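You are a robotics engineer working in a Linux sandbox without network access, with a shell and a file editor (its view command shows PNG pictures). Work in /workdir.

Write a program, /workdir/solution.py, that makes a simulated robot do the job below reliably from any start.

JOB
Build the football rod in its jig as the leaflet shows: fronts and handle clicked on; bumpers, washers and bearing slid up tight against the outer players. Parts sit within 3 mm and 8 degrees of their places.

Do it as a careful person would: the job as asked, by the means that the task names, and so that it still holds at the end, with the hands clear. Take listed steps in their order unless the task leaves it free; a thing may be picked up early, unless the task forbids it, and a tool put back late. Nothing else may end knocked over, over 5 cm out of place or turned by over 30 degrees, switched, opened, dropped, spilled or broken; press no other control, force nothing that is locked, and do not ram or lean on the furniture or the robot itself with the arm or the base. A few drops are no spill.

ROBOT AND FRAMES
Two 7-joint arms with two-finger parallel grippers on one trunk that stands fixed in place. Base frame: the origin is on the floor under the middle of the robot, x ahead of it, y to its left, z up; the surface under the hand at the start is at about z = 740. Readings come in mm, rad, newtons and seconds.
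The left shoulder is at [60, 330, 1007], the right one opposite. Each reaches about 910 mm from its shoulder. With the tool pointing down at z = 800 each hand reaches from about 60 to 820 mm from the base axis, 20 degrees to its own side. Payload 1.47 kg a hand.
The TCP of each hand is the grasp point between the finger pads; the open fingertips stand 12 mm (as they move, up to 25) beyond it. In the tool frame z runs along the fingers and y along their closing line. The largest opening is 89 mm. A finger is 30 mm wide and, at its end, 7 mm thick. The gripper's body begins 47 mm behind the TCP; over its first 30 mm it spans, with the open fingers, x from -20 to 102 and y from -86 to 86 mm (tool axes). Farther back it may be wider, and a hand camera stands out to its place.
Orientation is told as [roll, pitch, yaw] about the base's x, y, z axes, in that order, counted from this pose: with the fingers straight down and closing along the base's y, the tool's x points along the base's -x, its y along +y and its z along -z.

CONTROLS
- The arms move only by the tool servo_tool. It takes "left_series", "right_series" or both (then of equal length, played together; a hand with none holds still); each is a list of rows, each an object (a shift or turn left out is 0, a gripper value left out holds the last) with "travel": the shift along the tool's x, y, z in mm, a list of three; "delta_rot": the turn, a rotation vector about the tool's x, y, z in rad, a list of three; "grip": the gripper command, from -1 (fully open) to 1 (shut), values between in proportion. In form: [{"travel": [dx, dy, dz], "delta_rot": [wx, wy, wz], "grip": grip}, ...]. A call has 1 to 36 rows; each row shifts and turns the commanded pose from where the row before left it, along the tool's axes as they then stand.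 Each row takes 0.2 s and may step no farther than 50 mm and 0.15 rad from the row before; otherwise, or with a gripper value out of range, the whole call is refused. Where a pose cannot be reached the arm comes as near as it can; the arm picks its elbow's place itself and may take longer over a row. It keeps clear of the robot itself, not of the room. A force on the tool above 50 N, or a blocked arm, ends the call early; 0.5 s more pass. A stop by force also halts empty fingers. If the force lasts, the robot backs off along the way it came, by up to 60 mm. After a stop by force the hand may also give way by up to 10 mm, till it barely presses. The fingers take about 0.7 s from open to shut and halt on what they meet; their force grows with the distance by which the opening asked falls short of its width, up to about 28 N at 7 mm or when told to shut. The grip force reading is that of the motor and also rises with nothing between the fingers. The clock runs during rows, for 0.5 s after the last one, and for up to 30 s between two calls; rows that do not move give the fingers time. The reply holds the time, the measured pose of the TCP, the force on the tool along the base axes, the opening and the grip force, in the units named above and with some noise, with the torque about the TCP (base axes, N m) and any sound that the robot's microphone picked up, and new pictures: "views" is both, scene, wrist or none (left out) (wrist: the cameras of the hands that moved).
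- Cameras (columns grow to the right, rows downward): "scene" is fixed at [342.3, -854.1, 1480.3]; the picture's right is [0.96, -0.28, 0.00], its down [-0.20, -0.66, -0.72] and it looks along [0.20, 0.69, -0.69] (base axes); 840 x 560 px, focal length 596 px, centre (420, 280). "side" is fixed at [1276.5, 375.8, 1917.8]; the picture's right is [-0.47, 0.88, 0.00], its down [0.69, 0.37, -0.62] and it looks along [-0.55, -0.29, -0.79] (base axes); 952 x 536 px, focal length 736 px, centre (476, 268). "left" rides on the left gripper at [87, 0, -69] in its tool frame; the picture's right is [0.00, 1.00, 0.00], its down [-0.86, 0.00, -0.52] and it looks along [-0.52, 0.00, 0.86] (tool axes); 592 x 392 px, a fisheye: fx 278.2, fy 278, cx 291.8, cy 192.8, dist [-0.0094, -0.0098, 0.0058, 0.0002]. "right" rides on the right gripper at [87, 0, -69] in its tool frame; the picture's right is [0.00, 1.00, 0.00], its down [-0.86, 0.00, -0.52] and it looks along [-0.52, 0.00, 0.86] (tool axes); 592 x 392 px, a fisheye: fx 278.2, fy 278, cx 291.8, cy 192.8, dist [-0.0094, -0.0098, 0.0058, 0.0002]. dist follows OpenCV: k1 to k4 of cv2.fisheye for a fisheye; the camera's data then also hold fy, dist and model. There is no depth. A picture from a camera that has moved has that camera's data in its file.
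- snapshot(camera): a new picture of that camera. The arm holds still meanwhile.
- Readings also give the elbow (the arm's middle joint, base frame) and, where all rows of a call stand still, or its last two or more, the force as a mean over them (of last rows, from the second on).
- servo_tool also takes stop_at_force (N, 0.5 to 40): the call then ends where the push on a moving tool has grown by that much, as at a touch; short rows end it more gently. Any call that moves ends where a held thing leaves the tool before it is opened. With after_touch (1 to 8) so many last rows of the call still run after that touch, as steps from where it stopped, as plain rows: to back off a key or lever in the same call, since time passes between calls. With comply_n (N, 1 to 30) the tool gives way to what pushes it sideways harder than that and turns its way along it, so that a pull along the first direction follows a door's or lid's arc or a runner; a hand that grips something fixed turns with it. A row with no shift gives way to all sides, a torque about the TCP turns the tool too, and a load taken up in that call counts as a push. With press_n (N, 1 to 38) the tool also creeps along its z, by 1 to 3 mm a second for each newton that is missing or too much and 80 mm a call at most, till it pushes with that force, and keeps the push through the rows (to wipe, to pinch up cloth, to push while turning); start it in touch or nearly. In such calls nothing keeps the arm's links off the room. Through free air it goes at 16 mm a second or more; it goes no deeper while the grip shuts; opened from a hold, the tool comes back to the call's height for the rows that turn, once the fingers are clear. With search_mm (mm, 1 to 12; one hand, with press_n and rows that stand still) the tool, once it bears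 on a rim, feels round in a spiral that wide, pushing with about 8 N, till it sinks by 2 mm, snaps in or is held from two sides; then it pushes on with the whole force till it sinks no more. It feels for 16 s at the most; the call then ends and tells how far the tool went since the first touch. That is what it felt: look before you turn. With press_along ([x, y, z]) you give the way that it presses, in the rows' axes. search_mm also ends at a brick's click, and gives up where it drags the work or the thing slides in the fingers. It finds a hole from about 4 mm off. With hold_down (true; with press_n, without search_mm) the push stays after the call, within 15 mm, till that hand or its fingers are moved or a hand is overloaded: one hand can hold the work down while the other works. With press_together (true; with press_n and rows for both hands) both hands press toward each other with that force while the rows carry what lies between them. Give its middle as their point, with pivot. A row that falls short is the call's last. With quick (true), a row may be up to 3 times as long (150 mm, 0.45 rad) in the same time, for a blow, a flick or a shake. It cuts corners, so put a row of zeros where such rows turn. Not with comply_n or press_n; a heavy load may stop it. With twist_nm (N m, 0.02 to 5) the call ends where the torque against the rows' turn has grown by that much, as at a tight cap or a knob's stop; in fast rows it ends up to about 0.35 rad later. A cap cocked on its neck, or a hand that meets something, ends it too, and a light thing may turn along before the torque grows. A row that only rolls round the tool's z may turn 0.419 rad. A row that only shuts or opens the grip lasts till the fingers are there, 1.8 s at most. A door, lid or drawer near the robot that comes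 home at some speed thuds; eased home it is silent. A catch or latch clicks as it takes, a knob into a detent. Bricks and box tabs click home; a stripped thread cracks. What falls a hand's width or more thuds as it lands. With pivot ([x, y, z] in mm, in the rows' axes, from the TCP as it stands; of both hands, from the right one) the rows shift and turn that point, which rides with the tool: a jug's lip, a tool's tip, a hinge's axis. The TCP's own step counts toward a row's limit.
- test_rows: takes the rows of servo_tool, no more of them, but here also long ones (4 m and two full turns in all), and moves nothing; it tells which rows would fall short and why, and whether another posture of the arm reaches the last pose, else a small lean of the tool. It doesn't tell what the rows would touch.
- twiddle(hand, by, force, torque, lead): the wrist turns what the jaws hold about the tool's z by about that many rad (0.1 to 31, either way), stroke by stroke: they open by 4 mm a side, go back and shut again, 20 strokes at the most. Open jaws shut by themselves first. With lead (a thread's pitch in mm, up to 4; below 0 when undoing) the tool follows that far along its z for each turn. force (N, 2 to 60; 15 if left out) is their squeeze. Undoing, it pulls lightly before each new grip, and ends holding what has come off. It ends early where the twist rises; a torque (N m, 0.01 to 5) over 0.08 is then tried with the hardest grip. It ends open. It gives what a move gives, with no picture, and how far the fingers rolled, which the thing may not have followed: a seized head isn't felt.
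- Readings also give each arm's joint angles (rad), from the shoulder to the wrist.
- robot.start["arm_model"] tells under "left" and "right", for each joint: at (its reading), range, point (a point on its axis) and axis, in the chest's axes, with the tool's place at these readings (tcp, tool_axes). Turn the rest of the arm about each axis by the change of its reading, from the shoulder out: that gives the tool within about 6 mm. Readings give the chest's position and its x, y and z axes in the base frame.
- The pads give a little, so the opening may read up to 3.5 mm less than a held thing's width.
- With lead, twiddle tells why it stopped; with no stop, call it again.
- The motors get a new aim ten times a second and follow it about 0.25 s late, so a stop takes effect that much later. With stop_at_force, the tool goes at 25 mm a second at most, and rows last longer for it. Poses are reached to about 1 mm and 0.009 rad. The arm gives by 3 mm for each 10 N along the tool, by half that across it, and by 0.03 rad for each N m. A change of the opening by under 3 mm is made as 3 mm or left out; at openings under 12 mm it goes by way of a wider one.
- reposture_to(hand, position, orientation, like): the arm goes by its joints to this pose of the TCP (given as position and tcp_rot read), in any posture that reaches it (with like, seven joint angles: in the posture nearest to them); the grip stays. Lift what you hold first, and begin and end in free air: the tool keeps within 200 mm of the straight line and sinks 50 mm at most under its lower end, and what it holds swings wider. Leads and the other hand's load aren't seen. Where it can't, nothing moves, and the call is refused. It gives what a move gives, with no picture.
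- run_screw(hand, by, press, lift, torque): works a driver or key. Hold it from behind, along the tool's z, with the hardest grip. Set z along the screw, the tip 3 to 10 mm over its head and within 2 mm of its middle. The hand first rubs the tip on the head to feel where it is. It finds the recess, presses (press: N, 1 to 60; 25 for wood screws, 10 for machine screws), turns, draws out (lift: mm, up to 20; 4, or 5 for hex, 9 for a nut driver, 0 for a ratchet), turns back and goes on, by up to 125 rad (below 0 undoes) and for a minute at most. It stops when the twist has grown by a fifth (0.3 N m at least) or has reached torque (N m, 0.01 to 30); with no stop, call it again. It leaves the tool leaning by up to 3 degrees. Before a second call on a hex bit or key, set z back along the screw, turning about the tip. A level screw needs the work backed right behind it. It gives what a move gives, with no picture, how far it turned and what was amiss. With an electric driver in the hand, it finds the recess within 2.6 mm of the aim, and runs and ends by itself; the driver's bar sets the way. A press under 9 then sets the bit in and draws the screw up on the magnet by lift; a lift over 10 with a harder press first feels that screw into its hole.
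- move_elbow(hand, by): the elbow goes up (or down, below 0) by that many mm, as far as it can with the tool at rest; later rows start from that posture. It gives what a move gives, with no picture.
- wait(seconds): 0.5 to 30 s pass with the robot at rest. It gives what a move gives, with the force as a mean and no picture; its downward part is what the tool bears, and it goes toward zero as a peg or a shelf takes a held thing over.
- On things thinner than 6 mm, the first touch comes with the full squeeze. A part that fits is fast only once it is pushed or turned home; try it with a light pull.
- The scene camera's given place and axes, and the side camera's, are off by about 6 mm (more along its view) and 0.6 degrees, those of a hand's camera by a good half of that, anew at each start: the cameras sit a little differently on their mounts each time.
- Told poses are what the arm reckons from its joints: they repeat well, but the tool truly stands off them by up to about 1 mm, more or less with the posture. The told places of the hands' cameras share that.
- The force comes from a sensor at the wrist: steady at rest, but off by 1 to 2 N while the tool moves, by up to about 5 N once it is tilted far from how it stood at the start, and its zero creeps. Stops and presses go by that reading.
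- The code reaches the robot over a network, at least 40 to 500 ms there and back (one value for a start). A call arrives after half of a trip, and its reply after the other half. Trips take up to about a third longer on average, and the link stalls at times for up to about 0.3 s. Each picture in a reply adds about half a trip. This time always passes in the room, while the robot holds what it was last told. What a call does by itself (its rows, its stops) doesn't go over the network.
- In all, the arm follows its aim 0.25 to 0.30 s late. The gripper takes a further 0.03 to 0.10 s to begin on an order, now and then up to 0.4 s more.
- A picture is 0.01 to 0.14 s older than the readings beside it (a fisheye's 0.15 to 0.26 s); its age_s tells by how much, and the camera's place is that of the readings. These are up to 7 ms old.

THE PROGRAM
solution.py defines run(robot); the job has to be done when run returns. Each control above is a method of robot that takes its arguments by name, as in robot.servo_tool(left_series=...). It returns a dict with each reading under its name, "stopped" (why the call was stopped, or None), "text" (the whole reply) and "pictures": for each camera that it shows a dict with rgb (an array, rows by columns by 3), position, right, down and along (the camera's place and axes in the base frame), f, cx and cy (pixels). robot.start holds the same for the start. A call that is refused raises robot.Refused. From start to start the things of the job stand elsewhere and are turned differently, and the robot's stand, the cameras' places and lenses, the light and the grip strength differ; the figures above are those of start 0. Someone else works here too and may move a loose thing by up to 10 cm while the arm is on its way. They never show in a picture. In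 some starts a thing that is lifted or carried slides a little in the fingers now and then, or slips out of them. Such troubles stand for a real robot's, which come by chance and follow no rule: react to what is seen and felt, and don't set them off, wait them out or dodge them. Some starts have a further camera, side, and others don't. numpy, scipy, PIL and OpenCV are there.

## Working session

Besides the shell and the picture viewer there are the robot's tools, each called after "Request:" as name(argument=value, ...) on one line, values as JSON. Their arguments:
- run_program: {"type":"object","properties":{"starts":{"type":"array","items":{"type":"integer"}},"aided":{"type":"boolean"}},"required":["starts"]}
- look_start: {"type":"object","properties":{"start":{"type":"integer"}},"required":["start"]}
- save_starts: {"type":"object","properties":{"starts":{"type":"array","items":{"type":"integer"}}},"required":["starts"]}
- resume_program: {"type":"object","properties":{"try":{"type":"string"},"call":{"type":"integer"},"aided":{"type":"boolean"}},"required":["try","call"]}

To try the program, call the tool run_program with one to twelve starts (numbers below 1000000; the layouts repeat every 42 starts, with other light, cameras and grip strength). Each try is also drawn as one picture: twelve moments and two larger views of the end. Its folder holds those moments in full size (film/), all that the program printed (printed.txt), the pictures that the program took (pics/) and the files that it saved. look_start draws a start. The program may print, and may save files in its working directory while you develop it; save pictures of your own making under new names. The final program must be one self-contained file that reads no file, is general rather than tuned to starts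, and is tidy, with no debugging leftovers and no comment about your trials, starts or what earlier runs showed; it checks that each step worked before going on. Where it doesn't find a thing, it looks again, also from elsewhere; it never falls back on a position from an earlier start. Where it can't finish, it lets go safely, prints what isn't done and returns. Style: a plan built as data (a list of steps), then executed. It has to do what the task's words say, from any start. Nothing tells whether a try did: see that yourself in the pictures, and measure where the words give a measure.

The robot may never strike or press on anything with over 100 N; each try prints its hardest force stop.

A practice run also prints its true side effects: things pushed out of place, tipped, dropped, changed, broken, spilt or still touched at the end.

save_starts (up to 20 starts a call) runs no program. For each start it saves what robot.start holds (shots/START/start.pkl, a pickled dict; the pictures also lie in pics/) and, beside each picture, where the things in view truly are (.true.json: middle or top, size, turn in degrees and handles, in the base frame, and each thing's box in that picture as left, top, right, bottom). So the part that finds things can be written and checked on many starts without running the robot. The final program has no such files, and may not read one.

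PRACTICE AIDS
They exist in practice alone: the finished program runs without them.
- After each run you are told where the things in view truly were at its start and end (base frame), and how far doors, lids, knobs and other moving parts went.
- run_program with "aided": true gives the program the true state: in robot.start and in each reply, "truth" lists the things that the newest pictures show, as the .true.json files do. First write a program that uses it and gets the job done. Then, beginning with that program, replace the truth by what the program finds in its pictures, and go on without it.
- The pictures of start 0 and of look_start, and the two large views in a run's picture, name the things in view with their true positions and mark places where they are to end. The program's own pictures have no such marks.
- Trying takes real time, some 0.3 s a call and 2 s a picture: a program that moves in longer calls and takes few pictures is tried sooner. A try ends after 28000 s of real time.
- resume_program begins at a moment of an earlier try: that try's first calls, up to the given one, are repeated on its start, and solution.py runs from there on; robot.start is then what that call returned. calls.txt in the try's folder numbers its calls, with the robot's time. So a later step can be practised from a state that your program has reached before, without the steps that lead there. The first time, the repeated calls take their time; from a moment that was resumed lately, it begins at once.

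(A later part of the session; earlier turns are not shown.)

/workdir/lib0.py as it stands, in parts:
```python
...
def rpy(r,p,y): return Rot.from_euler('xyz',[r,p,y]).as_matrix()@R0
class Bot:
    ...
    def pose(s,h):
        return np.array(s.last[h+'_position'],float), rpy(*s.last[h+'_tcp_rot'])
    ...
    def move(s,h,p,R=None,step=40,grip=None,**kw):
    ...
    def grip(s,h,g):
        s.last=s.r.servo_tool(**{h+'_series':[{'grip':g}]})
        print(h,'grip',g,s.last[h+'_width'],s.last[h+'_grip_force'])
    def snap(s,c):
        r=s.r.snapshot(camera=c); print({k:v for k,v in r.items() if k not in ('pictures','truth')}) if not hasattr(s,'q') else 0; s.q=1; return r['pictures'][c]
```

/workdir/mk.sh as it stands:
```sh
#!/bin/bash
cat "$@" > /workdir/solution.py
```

Request:
run_program(starts=[0], aided=true)

```text
start 0: the program ran to its end; ended at 39 s after 32 calls; force stops 0; side effects: none; picture: runs/004_start0/film.png
truly, at the start (base frame, mm): player back middle [746.0, -385.0, 747.0], turned 106.0 degrees; player back middle [517.0, -341.0, 747.0], turned -123.0 degrees; player back middle [548.0, -515.0, 747.0], turned 50.0 degrees; football rod middle [740.0, -70.0, 772.0], turned -179.0 degrees; rod washer middle [640.0, 98.0, 764.0], turned -180.0 degrees; rod bumper middle [640.0, 48.0, 763.0], turned -180.0 degrees; rod bumper middle [640.0, -17.0, 763.0], turned -180.0 degrees; rod washer middle [640.0, -67.0, 764.0], turned -180.0 degrees; rod bearing middle [640.0, -122.0, 767.0], turned -180.0 degrees; player front middle [501.0, 346.0, 747.0], turned 167.0 degrees; player front middle [635.0, 265.0, 747.0], turned -30.0 degrees; player front middle [636.0, 369.0, 747.0], turned 80.0 degrees; rod handle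 middle [640.0, -237.0, 764.0], turned -180.0 degrees; fittings rack middle [639.0, -92.0, 749.0], turned -90.0 degrees; rod rest middle [739.0, -70.0, 756.0], turned -89.0 degrees
truly, at the end (base frame, mm): player back middle [746.0, -385.0, 747.0], turned 106.0 degrees; player back middle [517.0, -341.0, 747.0], turned -123.0 degrees; player back middle [548.0, -515.0, 747.0], turned 50.0 degrees; football rod middle [740.0, -70.0, 772.0], turned -179.0 degrees; rod washer middle [640.0, 98.0, 764.0], turned -180.0 degrees; rod bumper middle [640.0, 48.0, 763.0], turned -180.0 degrees; rod bumper middle [640.0, -17.0, 763.0], turned -180.0 degrees; rod washer middle [640.0, -67.0, 764.0], turned -180.0 degrees; rod bearing middle [640.0, -122.0, 767.0], turned -180.0 degrees; player front middle [501.0, 346.0, 747.0], turned 167.0 degrees; player front middle [635.0, 265.0, 747.0], turned -30.0 degrees; player front middle [636.0, 369.0, 747.0], turned 80.0 degrees; rod handle middle [640.0, -237.0, 764.0], turned -180.0 degrees; fittings rack middle [639.0, -92.0, 749.0], turned -90.0 degrees; rod rest middle [739.0, -70.0, 756.0], turned -89.0 degrees; football rod leaflet middle [884.0, -75.0, 873.0], turned -90.0 degrees
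left -> [ 420  330 1040] err [-1.1  0.2 -0.2] F [0.1, 0.0, 0.0] w 88.8
right -> [ 770 -190 1010] err [-0.4  0.2 -1.1] F [0.0, 0.2, -0.1] w 88.8
{'stopped': None, 'text': 'taken', 'taken': ''}
right -> [ 740 -190  920] err [0.2 0.3 1.2] F [0.1, -0.1, 0.0] w 88.8
right -> [ 770  -90 1010] err [ 0.7  0.2 -0.6] F [0.3, 0.4, 0.1] w 88.8
right -> [740 -90 920] err [-0.3  0.   0.4] F [0.5, -0.1, -0.1] w 88.8
right -> [ 770   10 1010] err [ 0.7 -0.2 -1.1] F [0.7, -0.1, -0.2] w 88.8
right -> [740  10 920] err [-0.4  0.8  0.3] F [0.0, 0.1, 0.0] w 88.8
right -> [ 600  -90 1000] err [1.1 0.5 1. ] F [0.2, 0.2, 0.4] w 88.8
right -> [ 560 -220  880] err [-0.8 -0.9  0.1] F [0.0, -0.1, -0.1] w 88.8
right -> [ 680 -220  850] err [-0.3 -0.1  0.3] F [0.2, -0.1, -0.1] w 88.8
right -> [560 -70 880] err [0.5 0.2 0. ] F [0.1, -0.1, -0.3] w 88.8
right -> [680 -70 850] err [-0.5 -0.3 -0.3] F [-0.1, -0.2, -0.3] w 88.8
right -> [560  80 880] err [-0.7  0.5  1.2] F [0.2, 0.2, 0.0] w 88.8
right -> [680  80 850] err [-30.2  -1.4   7.3] F [0.3, 0.0, 0.0] w 88.8
right -> [ 545 -341  900] err [-0.7  1.7 -1.9] F [0.1, 0.0, 0.1] w 88.8
right -> [ 545 -341  800] err [ 0.6 -1.4  0.2] F [0.1, 0.0, -0.2] w 88.8
right -> [ 545 -341  900] err [-1.   1.1  0. ] F [0.3, -0.4, -0.5] w 88.8
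left -> [540 346 800] err [ 0.3 -0.4  0.1] F [0.1, -0.4, 0.0] w 88.8
time_s: 38.6
left_position: [540.3, 345.6, 800.1]
left_tcp_rot: [0.0, 0.003, 0.0]
left_wrist_force: [0.1, -0.4, 0.0]
left_moment: [0.06, 0.01, -0.01]
left_width: 88.8
left_grip_force: 0.1
left_joint angles: [2.187, -0.501, -2.19, 2.161, -0.595, 0.77, -2.754]
left_elbow: [192.0, 442.0, 1248.9]
right_position: [544.5, -340.4, 900.0]
right_tcp_rot: [-0.007, 0.0, 0.0]
right_wrist_force: [0.4, 0.1, 0.0]
right_moment: [-0.02, 0.05, 0.0]
right_width: 88.8
right_grip_force: 0.0
right_joint angles: [-0.717, 0.166, 0.724, 2.089, -0.145, 0.932, -3.056]
right_elbow: [148.0, -360.9, 1290.1]
left joints allow a turn about the tool's z of: [0.524, -6.109]
chest position: [0.0, -0.0, 1006.9]
chest axes: [[1.0, -0.0001, -0.0001], [0.0001, 1.0, 0.0], [0.0001, 0.0, 1.0]]
```

```bash
cd /workdir; ls runs/004_start0/pics/*.png; cat > mont.py <<'E'
import sys,cv2,numpy as np
# usage: mont.py out cols scale [rot] files...
out,cols,sc=sys.argv[1],int(sys.argv[2]),float(sys.argv[3]); fs=sys.argv[4:]
rot=False;crop=None
if fs[0]=='rot': rot=True; fs=fs[1:]
if fs[0].startswith('crop'): crop=[int(v) for v in fs[0][4:].split(',')]; fs=fs[1:]
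ims=[]
for f in fs:
    im=cv2.imread(f)
    if crop: im=im[crop[1]:crop[3],crop[0]:crop[2]]
    if rot: im=im[::-1,::-1]
    im=cv2.resize(im,None,fx=sc,fy=sc,interpolation=cv2.INTER_CUBIC if sc>1 else cv2.INTER_AREA)
    cv2.putText(im,f.split('/')[-1][:-4],(4,14),0,.5,(0,255,255),1); ims.append(im)
h=max(i.shape[0] for i in ims);w=max(i.shape[1] for i in ims)
ims=[cv2.copyMakeBorder(i,0,h-i.shape[0],0,w-i.shape[1],0) for i in ims]
while len(ims)%cols: ims.append(np.zeros_like(ims[0]))
cv2.imwrite(out,np.vstack([np.hstack(ims[i:i+cols]) for i in range(0,len(ims),cols)]))
E
F=($(ls runs/004_start0/pics/*right.png | tail -n +2)); python3 mont.py tmp/a.png 2 1.6 rot ${F[@]:0:6}
```

```text
runs/004_start0/pics/000_left.png
runs/004_start0/pics/000_right.png
runs/004_start0/pics/000_scene.png
runs/004_start0/pics/000_side.png
runs/004_start0/pics/003_right.png
runs/004_start0/pics/006_right.png
runs/004_start0/pics/008_right.png
runs/004_start0/pics/010_right.png
runs/004_start0/pics/013_right.png
runs/004_start0/pics/015_right.png
runs/004_start0/pics/019_right.png
runs/004_start0/pics/021_right.png
runs/004_start0/pics/023_right.png
runs/004_start0/pics/026_right.png
runs/004_start0/pics/028_right.png
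runs/004_start0/pics/030_right.png
runs/004_start0/pics/034_right.png
runs/004_start0/pics/038_left.png
```

View /workdir/tmp/a.png

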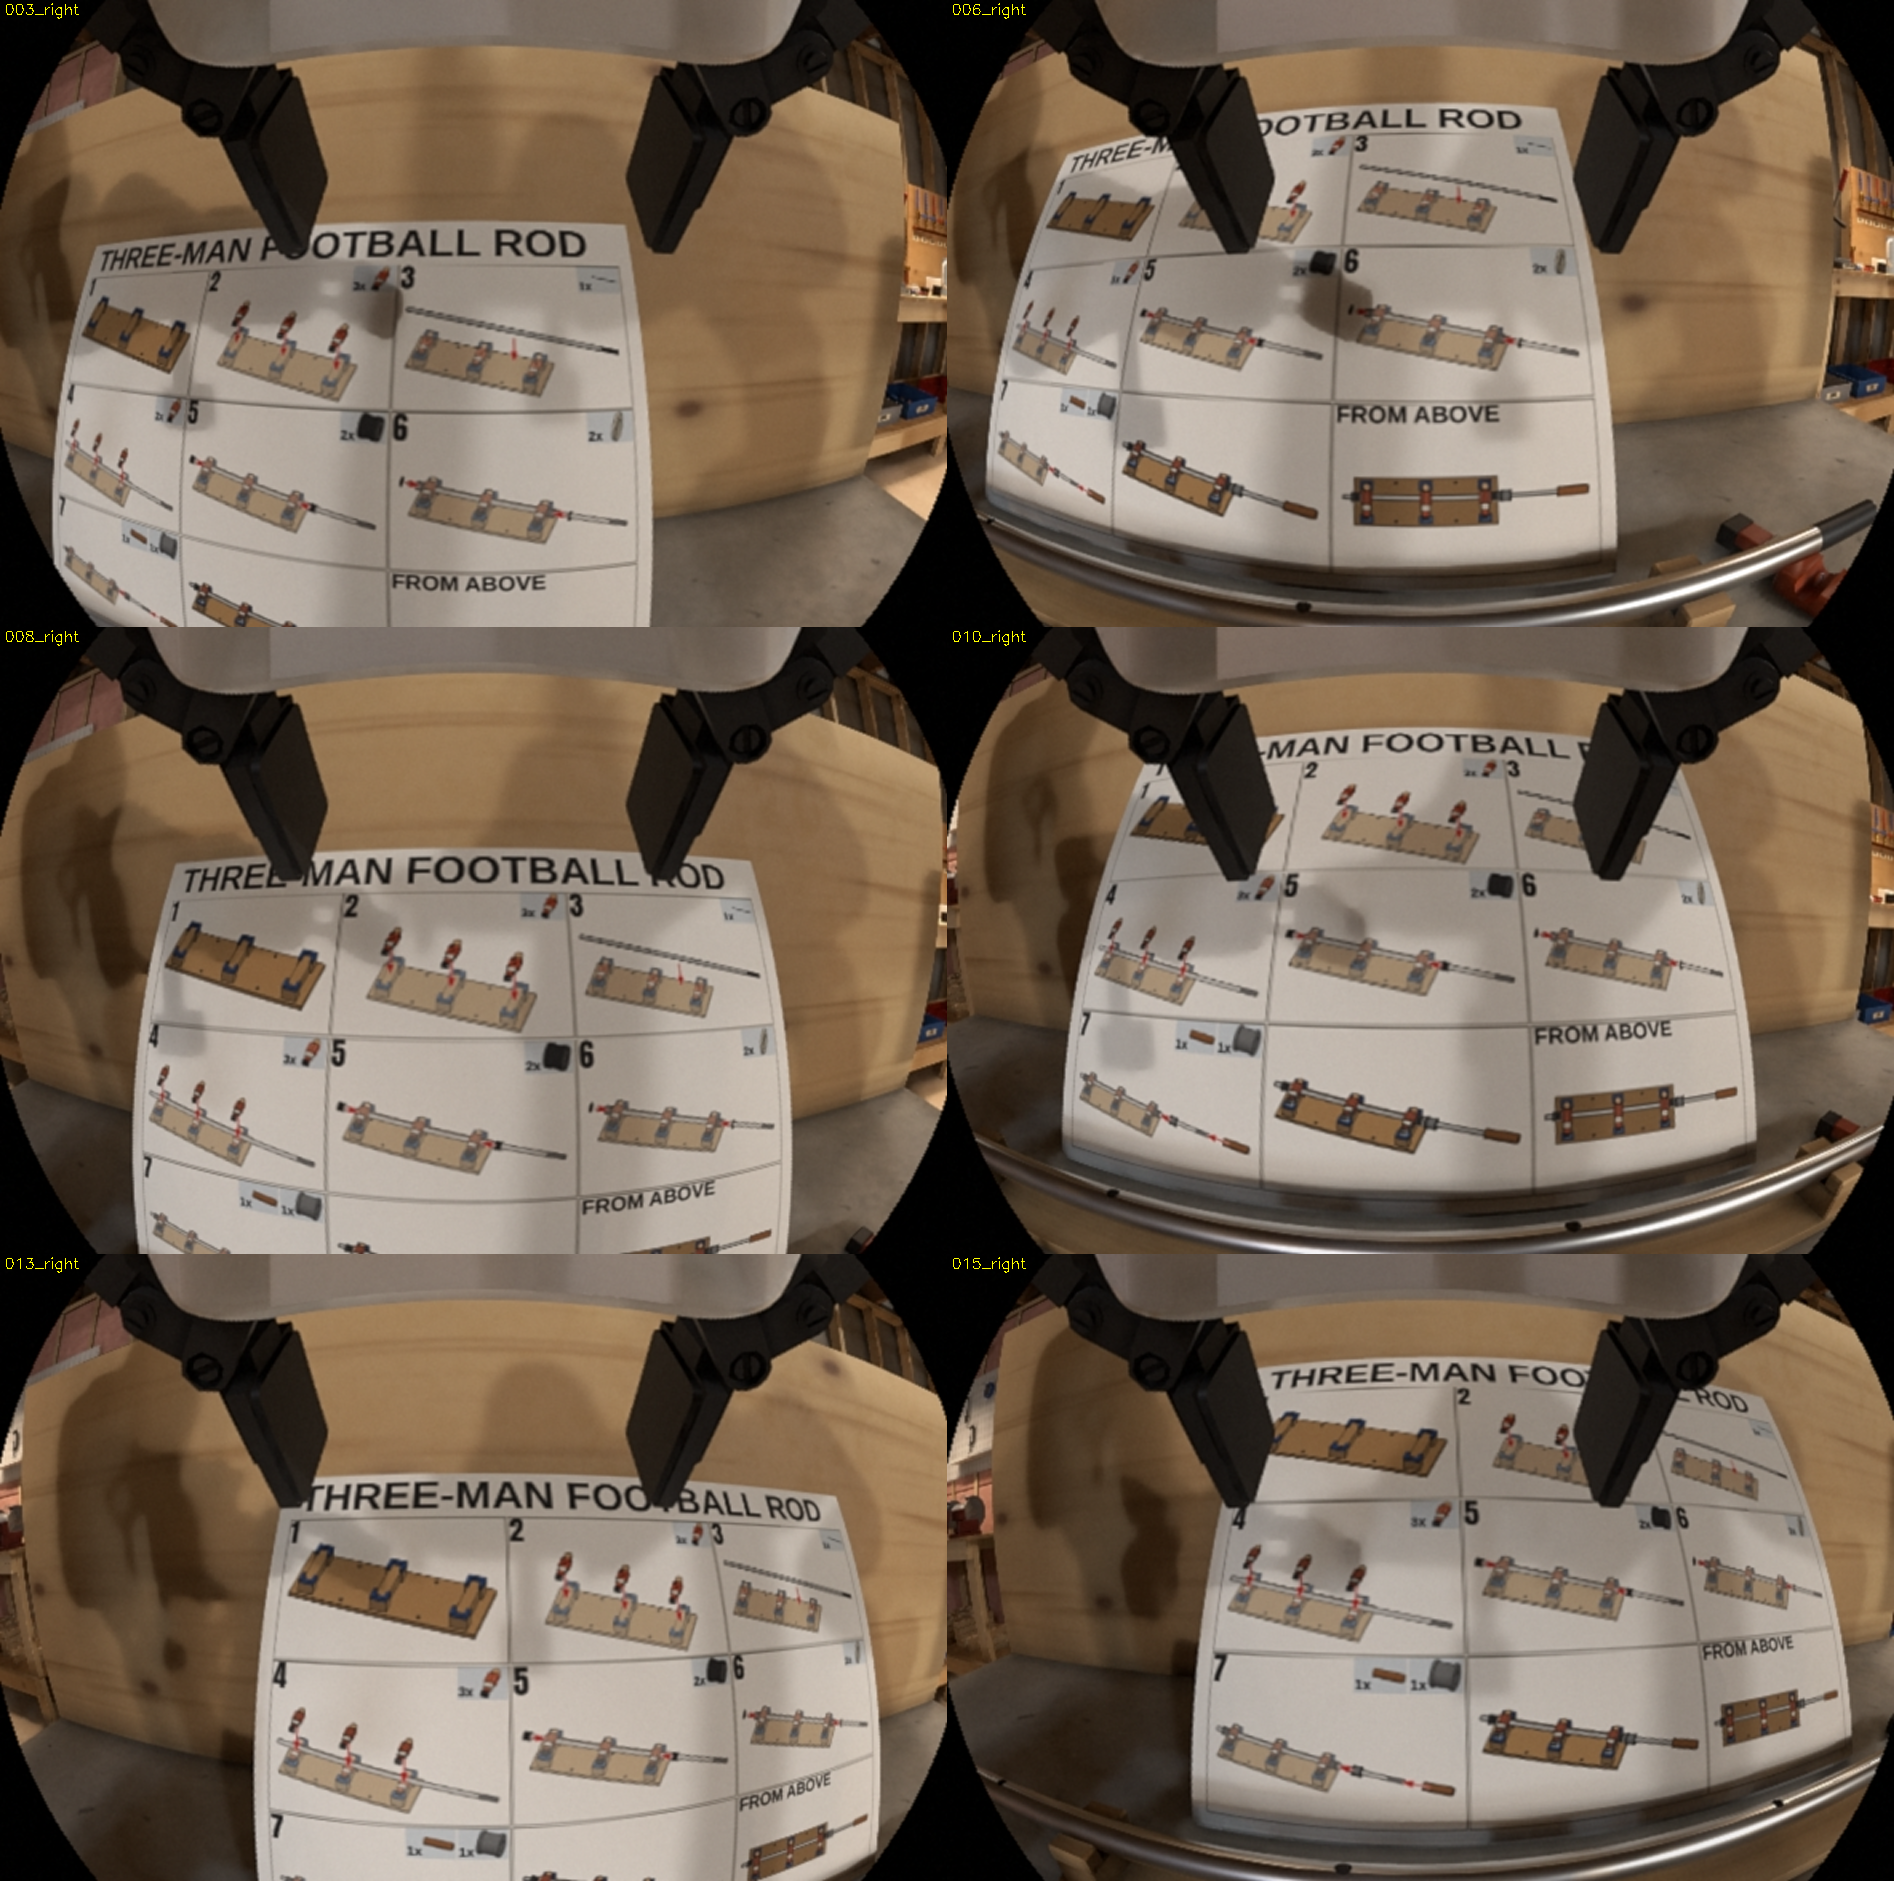

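```bash
cd /workdir; P=runs/004_start0/pics; python3 mont.py tmp/a.png 2 1.6 rot $P/019_right.png $P/021_right.png $P/023_right.png $P/026_right.png $P/034_right.png $P/038_left.png; python3 - <<'E'
import cv2,numpy as np
P='/workdir/runs/004_start0/pics/'
def c(f,x0,y0,x1,y1):
    im=cv2.imread(P+f)[::-1,::-1]; return cv2.resize(im[y0:y1,x0:x1],(900,int(900*(y1-y0)/(x1-x0))),interpolation=cv2.INTER_CUBIC)
a=c('006_right.png',240,270,420,350); b=c('010_right.png',190,265,370,345); d=c('015_right.png',160,250,340,330); e=c('008_right.png',200,165,380,245)
cv2.imwrite('/workdir/tmp/b.png',np.vstack([np.hstack([a,b]),np.hstack([d,e])]))
E
```

```text
(no output)
```

View /workdir/tmp/a.png

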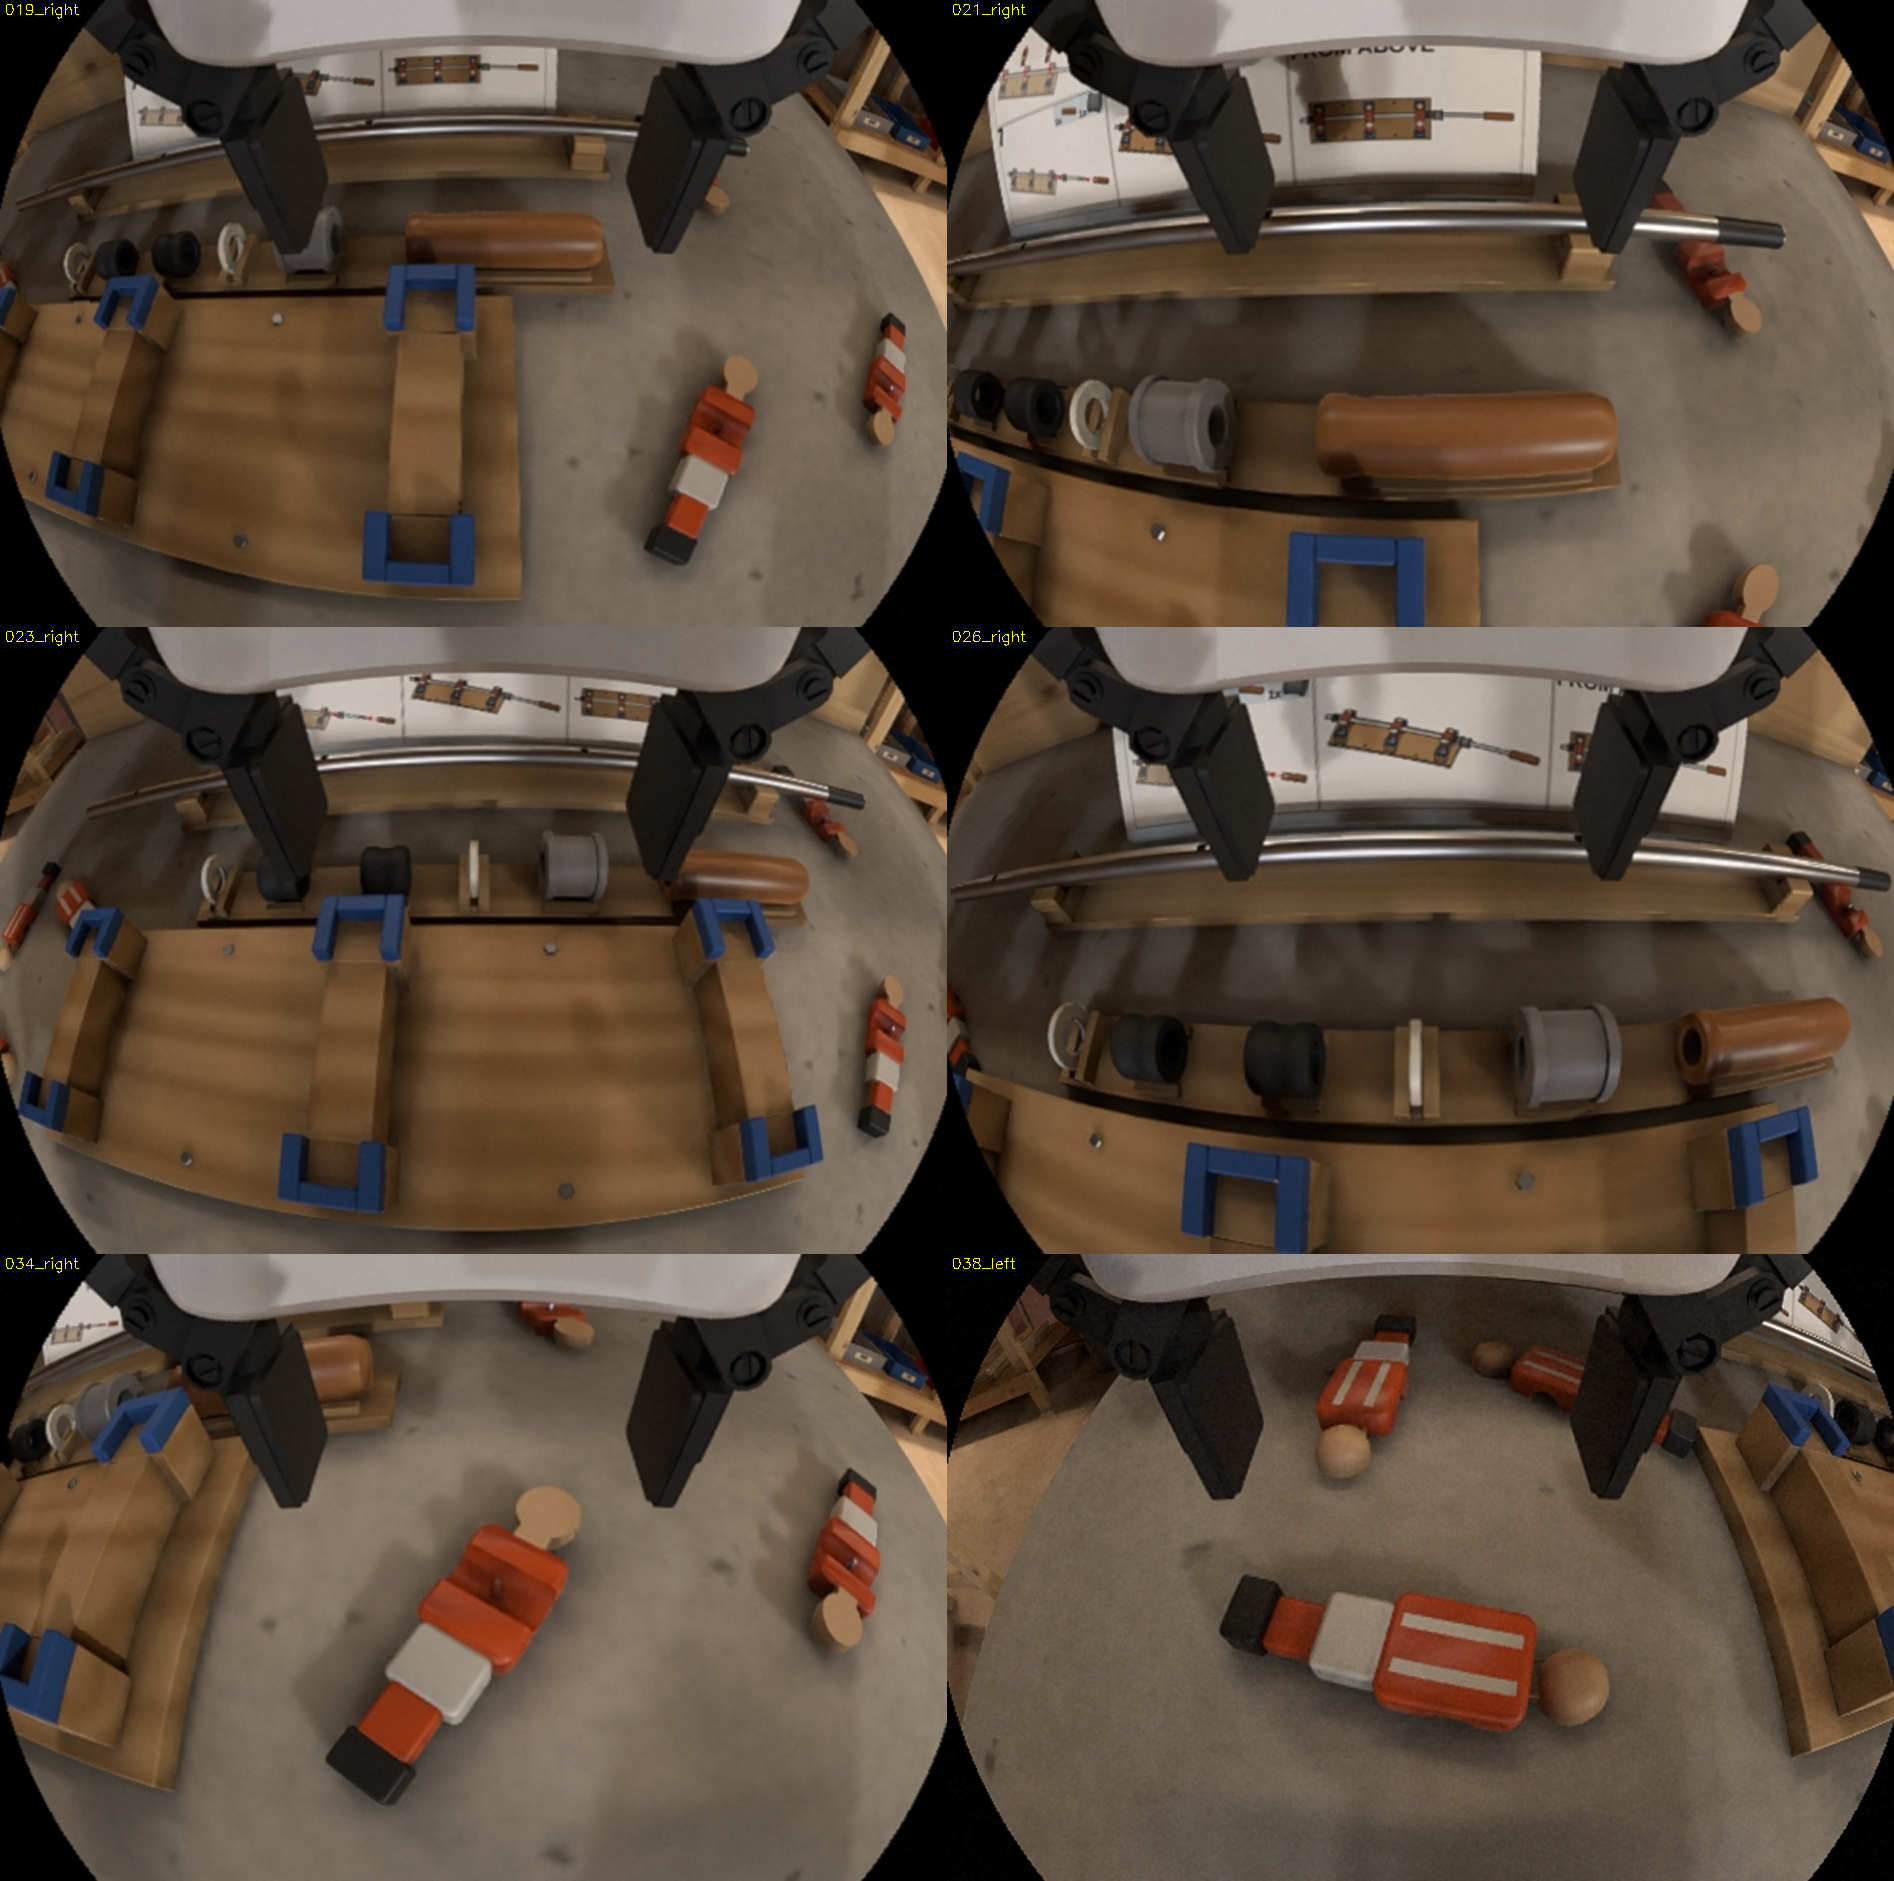

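View /workdir/tmp/b.png

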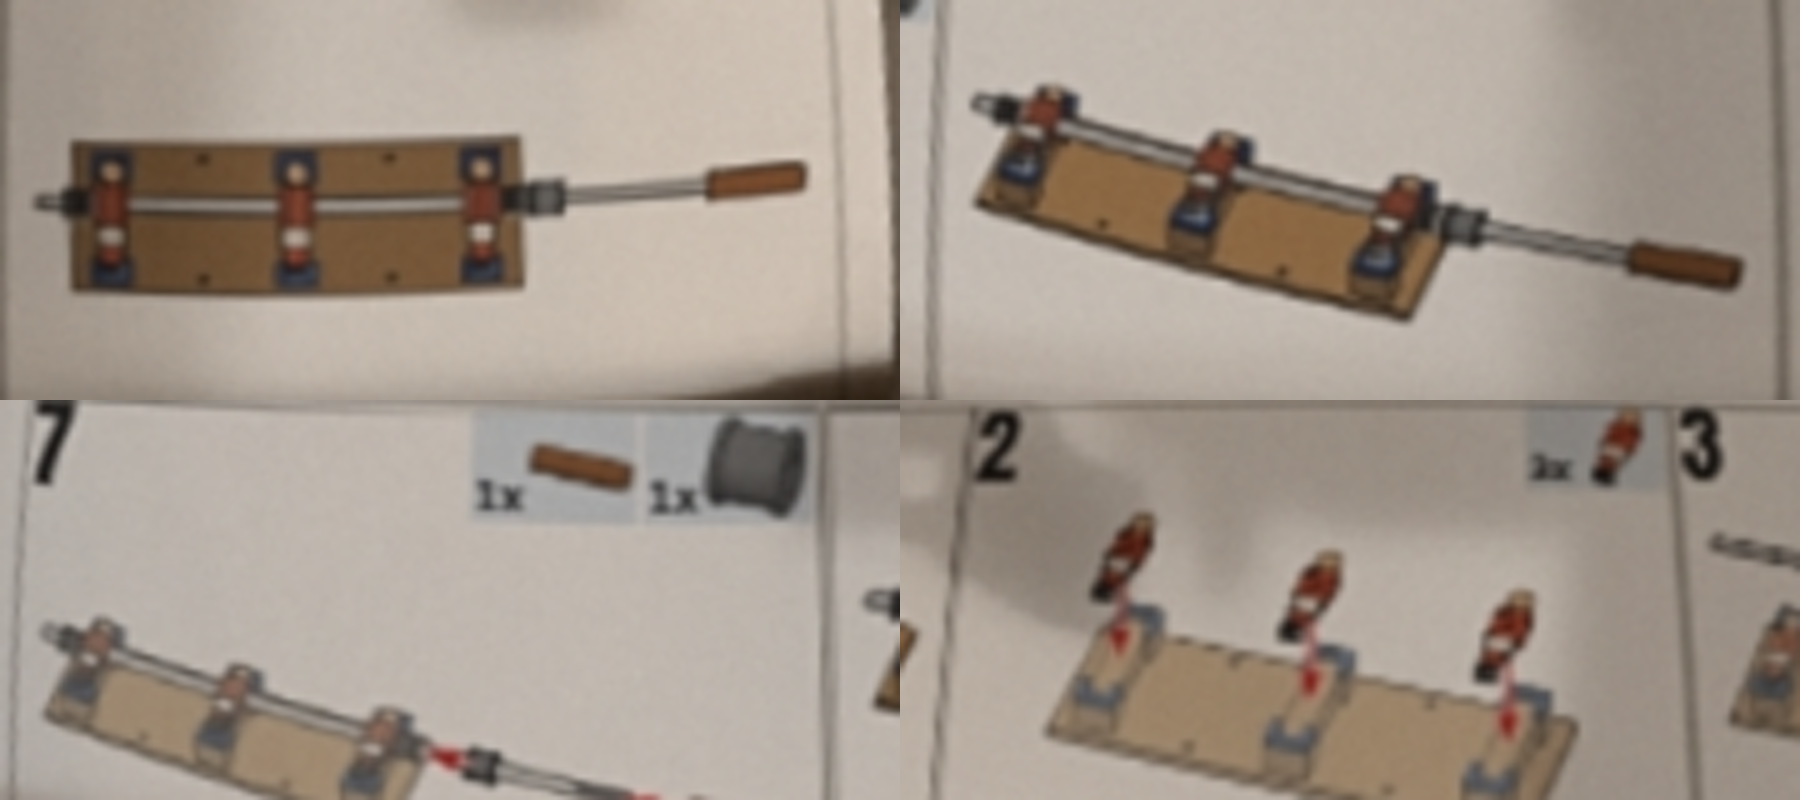

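```bash
cd /workdir; cat > dv.py <<'E'
import numpy as np, cv2, json, glob, pickle
def load(path):
    d=json.load(open(path[:-4]+'.json'))
    for k in ('position','right','down','along','dist'):
        if k in d: d[k]=np.array(d[k],float)
    d['rgb']=cv2.imread(path)[:,:,::-1].copy(); return d
def axes(p): return np.array([p['right'],p['down'],p['along']]).T
def proj(p,P):
    Q=(np.asarray(P,float)-p['position'])@axes(p)
    if p.get('model')=='fisheye':
        r=np.hypot(Q[...,0],Q[...,1]);t=np.arctan2(r,Q[...,2]);k=p['dist']
        td=t*(1+k[0]*t**2+k[1]*t**4+k[2]*t**6+k[3]*t**8);s=td/np.maximum(r,1e-9)
        return np.stack([p['cx']+p['f']*Q[...,0]*s,p['cy']+p['fy']*Q[...,1]*s],-1)
    return np.stack([p['cx']+p['f']*Q[...,0]/Q[...,2],p['cy']+p['f']*Q[...,1]/Q[...,2]],-1)
def ray(p,uv):
    uv=np.asarray(uv,float);x=(uv[...,0]-p['cx'])/p['f'];y=(uv[...,1]-p['cy'])/p.get('fy',p['f'])
    if p.get('model')=='fisheye':
        td=np.hypot(x,y);t=td.copy();k=p['dist']
        for _ in range(8): t=td/(1+k[0]*t**2+k[1]*t**4+k[2]*t**6+k[3]*t**8)
        s=np.sin(t)/np.maximum(td,1e-9);d=np.stack([x*s,y*s,np.cos(t)],-1)
    else:
        d=np.stack([x,y,np.ones_like(x)],-1);d/=np.linalg.norm(d,axis=-1,keepdims=True)
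    return d@axes(p).T
def onz(p,uv,z):
    d=ray(p,uv);return p['position']+d*((z-p['position'][2])/d[...,2])[...,None]
def ortho(p,x0,x1,y0,y1,z,s):
    xs=np.arange(x1,x0,-1/s);ys=np.arange(y1,y0,-1/s)
    X,Y=np.meshgrid(xs,ys,indexing='ij');uv=proj(p,np.stack([X,Y,np.full_like(X,z)],-1)).astype(np.float32)
    return cv2.remap(p['rgb'],uv[...,0],uv[...,1],cv2.INTER_CUBIC)
def truth(i):
    T={}
    for f in glob.glob(f'/workdir/shots/{i}/pics/*.true.json'):
        for t in json.load(open(f))['things']: T[(t['name'],tuple(t['centre']))]=t
    return list(T.values())
def save(f,im): cv2.imwrite(f,np.ascontiguousarray(im[:,:,::-1]) if im.ndim==3 else im)
E
python3 - <<'E'
from dv import *
ims=[]
for i in range(20):
    T=truth(i); s=pickle.load(open(f'shots/{i}/start.pkl','rb'))
    g=lambda n:[(int(t['centre'][0]),int(t['centre'][1]),int(t['yaw'])) for t in T if t['name']==n]
    z=set(t['foot_top_z'][0] for t in T if 'player' in t['name'])
    print(i,list(s['pictures'])[3:],z,'rack',g('fittings rack'),'rod',g('football rod'),'B',g('player back'),'F',g('player front'),np.round(s['chest position']),s['arm_model']['left']['point'][0])
    ims.append(ortho(s['pictures']['scene'],200,950,-700,700,760,.33))
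save('tmp/a.png',np.vstack([np.hstack(ims[r*4:r*4+4]) for r in range(5)]))
E
```

```text
0 ['side'] {740.0} rack [(639, -92, -90)] rod [(740, -70, -179)] B [(746, -385, 106), (517, -341, -123), (548, -515, 50)] F [(501, 346, 167), (635, 265, -30), (636, 369, 80)] [  -0.   -0. 1007.] [60.0, 330.0, 0.0]
1 ['side'] {740.0} rack [(648, -43, -89)] rod [(739, -96, 179)] B [(659, -424, 19), (516, -483, 46), (472, -366, -111)] F [(628, 291, 156), (414, 258, -20), (592, 469, -20)] [   0.   -0. 1007.] [60.0, 330.0, 0.0]
2 ['side'] {740.0} rack [(649, 109, -92)] rod [(730, 62, -179)] B [(630, -250, -142), (315, -155, -111), (479, -384, 122)] F [(367, 239, -75), (660, 475, -2), (457, 451, 122)] [   0.    0. 1007.] [60.0, 330.0, 0.0]
3 ['side'] {740.0} rack [(654, -3, -85)] rod [(732, 43, 179)] B [(431, -164, 20), (695, -304, -70), (326, -215, -15)] F [(368, 282, -31), (628, 572, -129), (623, 410, 22)] [  -0.    0. 1007.] [60.0, 330.0, 0.0]
4 ['side'] {740.0} rack [(708, -116, -85)] rod [(788, -100, 178)] B [(380, -258, -99), (367, -478, 101), (576, -336, 75)] F [(509, 195, -64), (697, 215, 152), (633, 340, -108)] [  -0.   -0. 1007.] [60.0, 330.0, 0.0]
5 ['side'] {740.0} rack [(668, -24, -95)] rod [(747, -59, 180)] B [(356, -245, -96), (553, -354, -64), (695, -392, 1)] F [(607, 457, -66), (639, 290, 116), (457, 415, -12)] [  -0.    0. 1007.] [60.0, 330.0, 0.0]
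6 ['side'] {740.0} rack [(682, -34, -89)] rod [(788, 36, 179)] B [(557, -214, -78), (467, -299, -99), (541, -422, 98)] F [(705, 262, -12), (491, 411, 105), (712, 438, 14)] [   0.    0. 1007.] [60.0, 330.0, 0.0]
7 ['side'] {740.0} rack [(706, -59, -84)] rod [(792, -42, 179)] B [(508, -319, -84), (429, -205, -164), (676, -397, 3)] F [(707, 311, 159), (523, 327, 108), (734, 455, -141)] [  -0.   -0. 1007.] [60.0, 330.0, 0.0]
8 ['side'] {740.0} rack [(656, 33, -85)] rod [(739, 52, 180)] B [(382, -229, -171), (586, -288, -99), (530, -426, 29)] F [(360, 203, 141), (610, 391, 30), (469, 519, 28)] [  -0.   -0. 1007.] [60.0, 330.0, 0.0]
9 ['side'] {740.0} rack [(720, 28, -87)] rod [(793, 14, -180)] B [(602, -199, -93), (681, -311, -119), (469, -325, 71)] F [(442, 377, 144), (688, 366, -179), (427, 515, 79)] [   0.    0. 1007.] [60.0, 330.0, 0.0]
10 ['side'] {740.0} rack [(647, -34, -89)] rod [(728, -36, 178)] B [(643, -372, 150), (560, -366, 2), (346, -409, 70)] F [(538, 257, 91), (561, 389, -2), (434, 471, -97)] [  -0.    0. 1007.] [60.0, 330.0, 0.0]
11 ['side'] {740.0} rack [(659, -27, -88)] rod [(724, -17, -179)] B [(444, -352, -140), (647, -390, 131), (338, -140, 46)] F [(722, 274, 94), (510, 367, -134), (647, 419, 69)] [   0.    0. 1007.] [60.0, 330.0, 0.0]
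12 ['side'] {740.0} rack [(690, 112, -87)] rod [(778, 46, -179)] B [(625, -381, -58), (623, -215, 101), (466, -107, -110)] F [(479, 437, -171), (820, 518, 172), (619, 560, -124)] [  -0.    0. 1007.] [60.0, 330.0, 0.0]
13 ['side'] {740.0} rack [(702, 29, -88)] rod [(790, 100, 179)] B [(459, -147, -119), (659, -264, 178), (576, -271, -23)] F [(613, 488, 105), (643, 580, -118), (556, 382, 57)] [  -0.   -0. 1007.] [60.0, 330.0, 0.0]
14 ['side'] {740.0} rack [(646, 3, -93)] rod [(723, 31, -180)] B [(410, -169, -111), (519, -278, -70), (434, -423, 38)] F [(334, 409, -50), (396, 241, 160), (585, 485, -135)] [  -0.   -0. 1007.] [60.0, 330.0, 0.0]
15 ['side'] {740.0} rack [(704, 50, -92)] rod [(787, 43, 178)] B [(516, -200, -99), (433, -342, -14), (583, -360, 104)] F [(719, 546, 47), (378, 360, -53), (668, 386, 25)] [   0.    0. 1007.] [60.0, 330.0, 0.0]
16 ['side'] {740.0} rack [(700, 2, -94)] rod [(785, 2, 177)] B [(429, -297, -139), (672, -297, 69), (540, -374, -155)] F [(710, 334, 176), (531, 376, 66), (610, 461, 86)] [   0.   -0. 1007.] [60.0, 330.0, 0.0]
17 ['side'] {740.0} rack [] rod [(733, -65, -179)] B [(403, -158, 46), (485, -330, -81), (559, -512, -46)] F [(370, 184, 21), (564, 381, 12), (639, 245, 12)] [  -0.    0. 1007.] [60.0, 330.0, 0.0]
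18 ['side'] {740.0} rack [] rod [(790, 54, -179)] B [(467, -114, 28), (611, -223, -145), (618, -347, 90)] F [(493, 421, -133), (760, 501, 67), (361, 508, 127)] [  -0.    0. 1007.] [60.0, 330.0, 0.0]
19 ['side'] {740.0} rack [(693, -38, -88)] rod [(796, -40, 180)] B [(679, -364, -95), (680, -454, 120), (535, -430, 64)] F [(537, 259, 72), (511, 371, -101), (674, 290, 18)] [   0.   -0. 1007.] [60.0, 330.0, 0.0]
```

View /workdir/tmp/a.png

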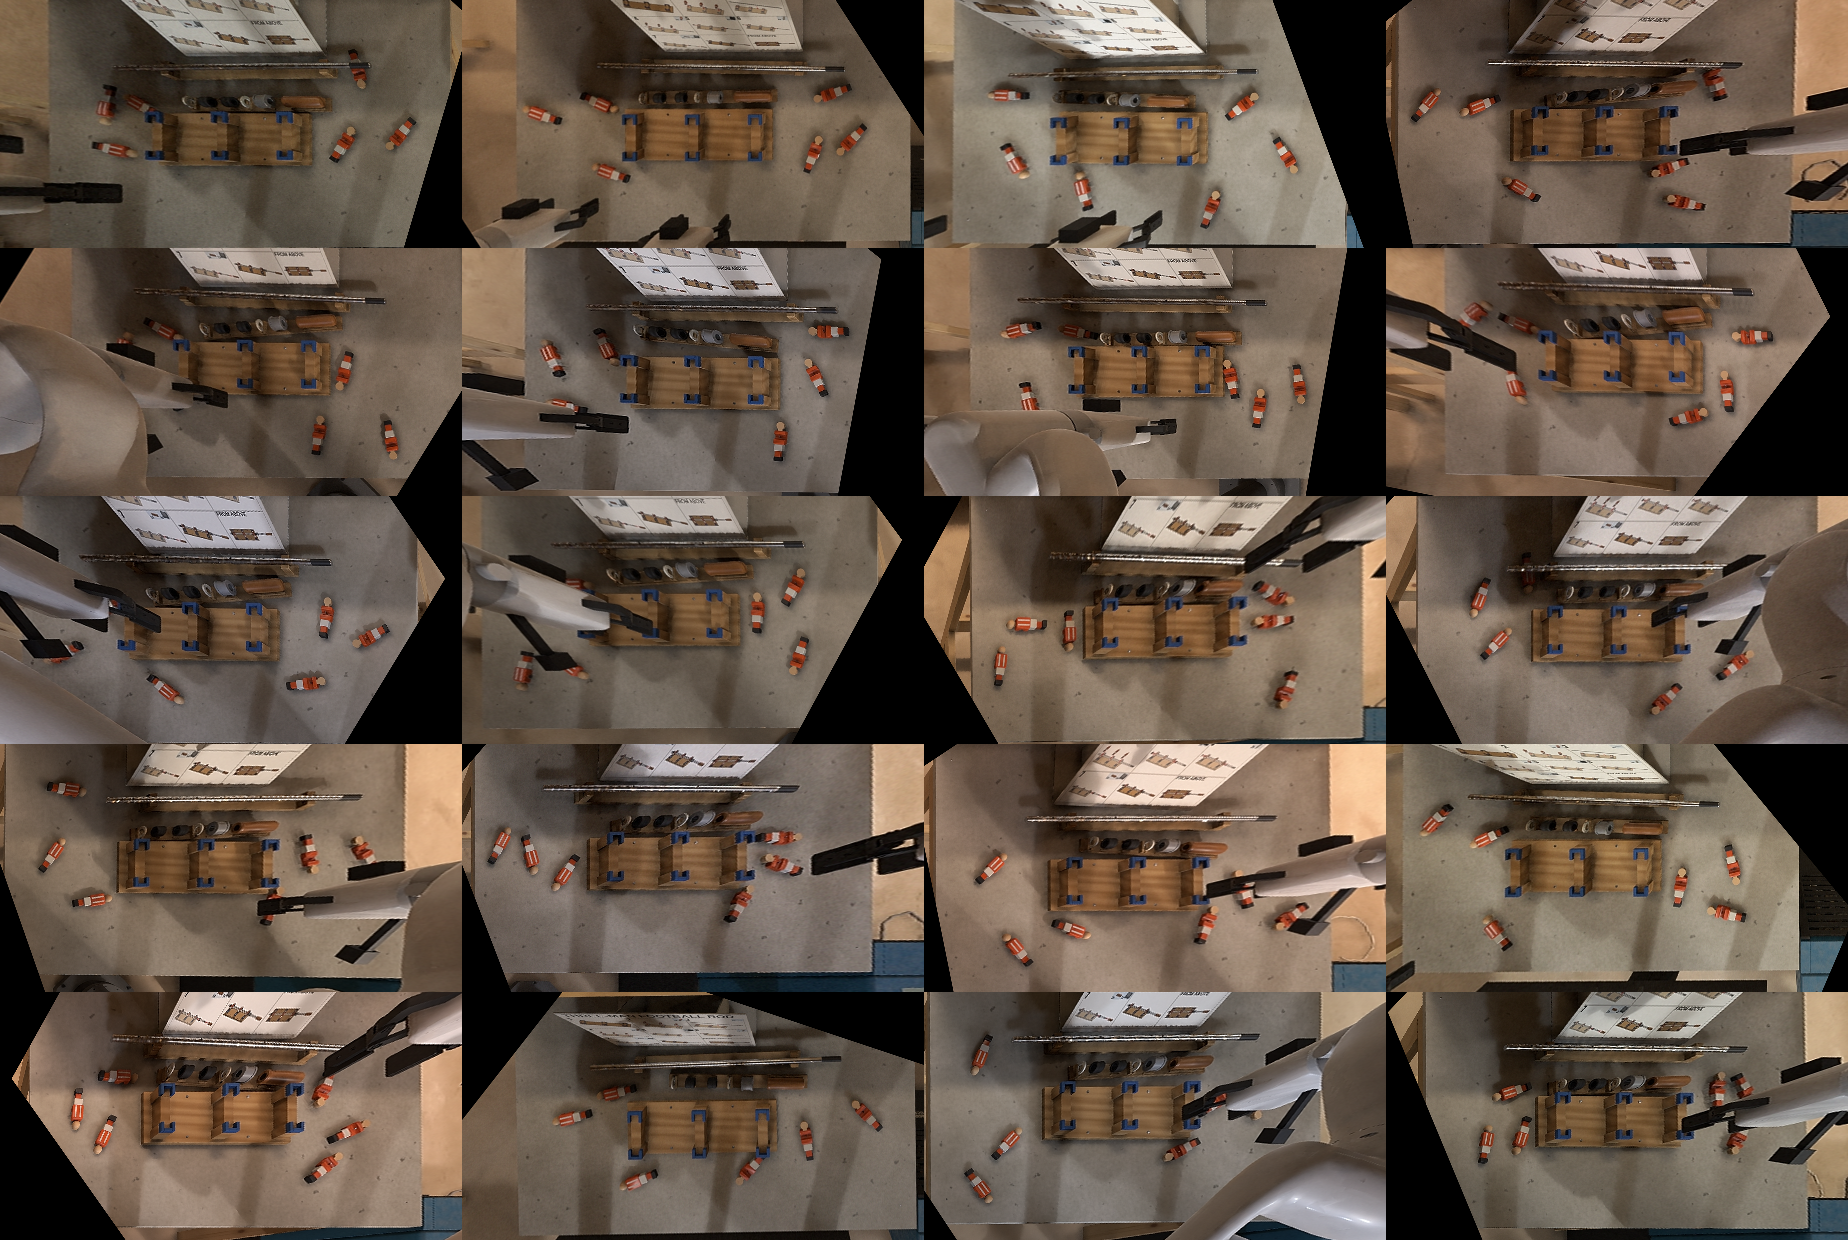

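```bash
cd /workdir; cat > e2.py <<'E'
def run(robot):
    b=Bot(robot)
    def st(h):
        return np.round(b.pose(h)[0],1).tolist(),b.last[h+'_tcp_rot']
    b.move('left',[420,330,1040])
    for i in range(4):
        b.move('right',[400,-350,850],rpy(0,0,-.5)); print(st('right'))
    for i in range(3):
        b.last=robot.servo_tool(right_series=[{'travel':[0,0,0]}]); print('zero',st('right'))
    for i in range(6):
        b.last=robot.servo_tool(right_series=[{'travel':[0,0.3,0]}]); print('0.3',st('right'))
    for g in (-1,-.5,-.1,.25,.6,1):
        b.move('right',[400,-350,780],rpy(0,0,-.5),grip=g); b.grip('right',g); b.snap('right')
        b.move('right',[400,-350,745],rpy(0,0,-.5),step=2,stop_at_force=3)
        print('touch',g,b.last['right_width'],st('right'),b.last['right_wrist_force'],b.last['time_s'])
    print(b.last['text'])
    b.move('right',[400,-350,900],rpy(0,0,-.5),grip=-1)
    for (x,y,z,r,p,w) in [(560,-200,900,0,0,0),(560,-100,930,0,0,0),(560,-30,880,0,0,0),(500,-30,900,0,-.3,0),(560,-130,900,.4,0,0),(560,-200,900,0,0,-.8),(540,-200,870,0,0,-1.57),(540,-300,850,0,0,-1.57),(540,-100,900,0,0,-1.57),(500,-200,900,0,0,-2.4),(480,-200,900,0,0,-3.14),(480,-50,900,0,0,-3.14),(480,-150,900,0,0,-1.57),(480,-150,900,0,0,0),(540,-190,850,0,-.6,0),(540,-100,850,0,-.6,0)]:
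        b.move('right',[x,y,z],rpy(r,p,w)); b.move('right',[x,y,z],rpy(r,p,w)); b.snap('right')
E
./mk.sh lib0.py e2.py
```

```text
(no output)
```

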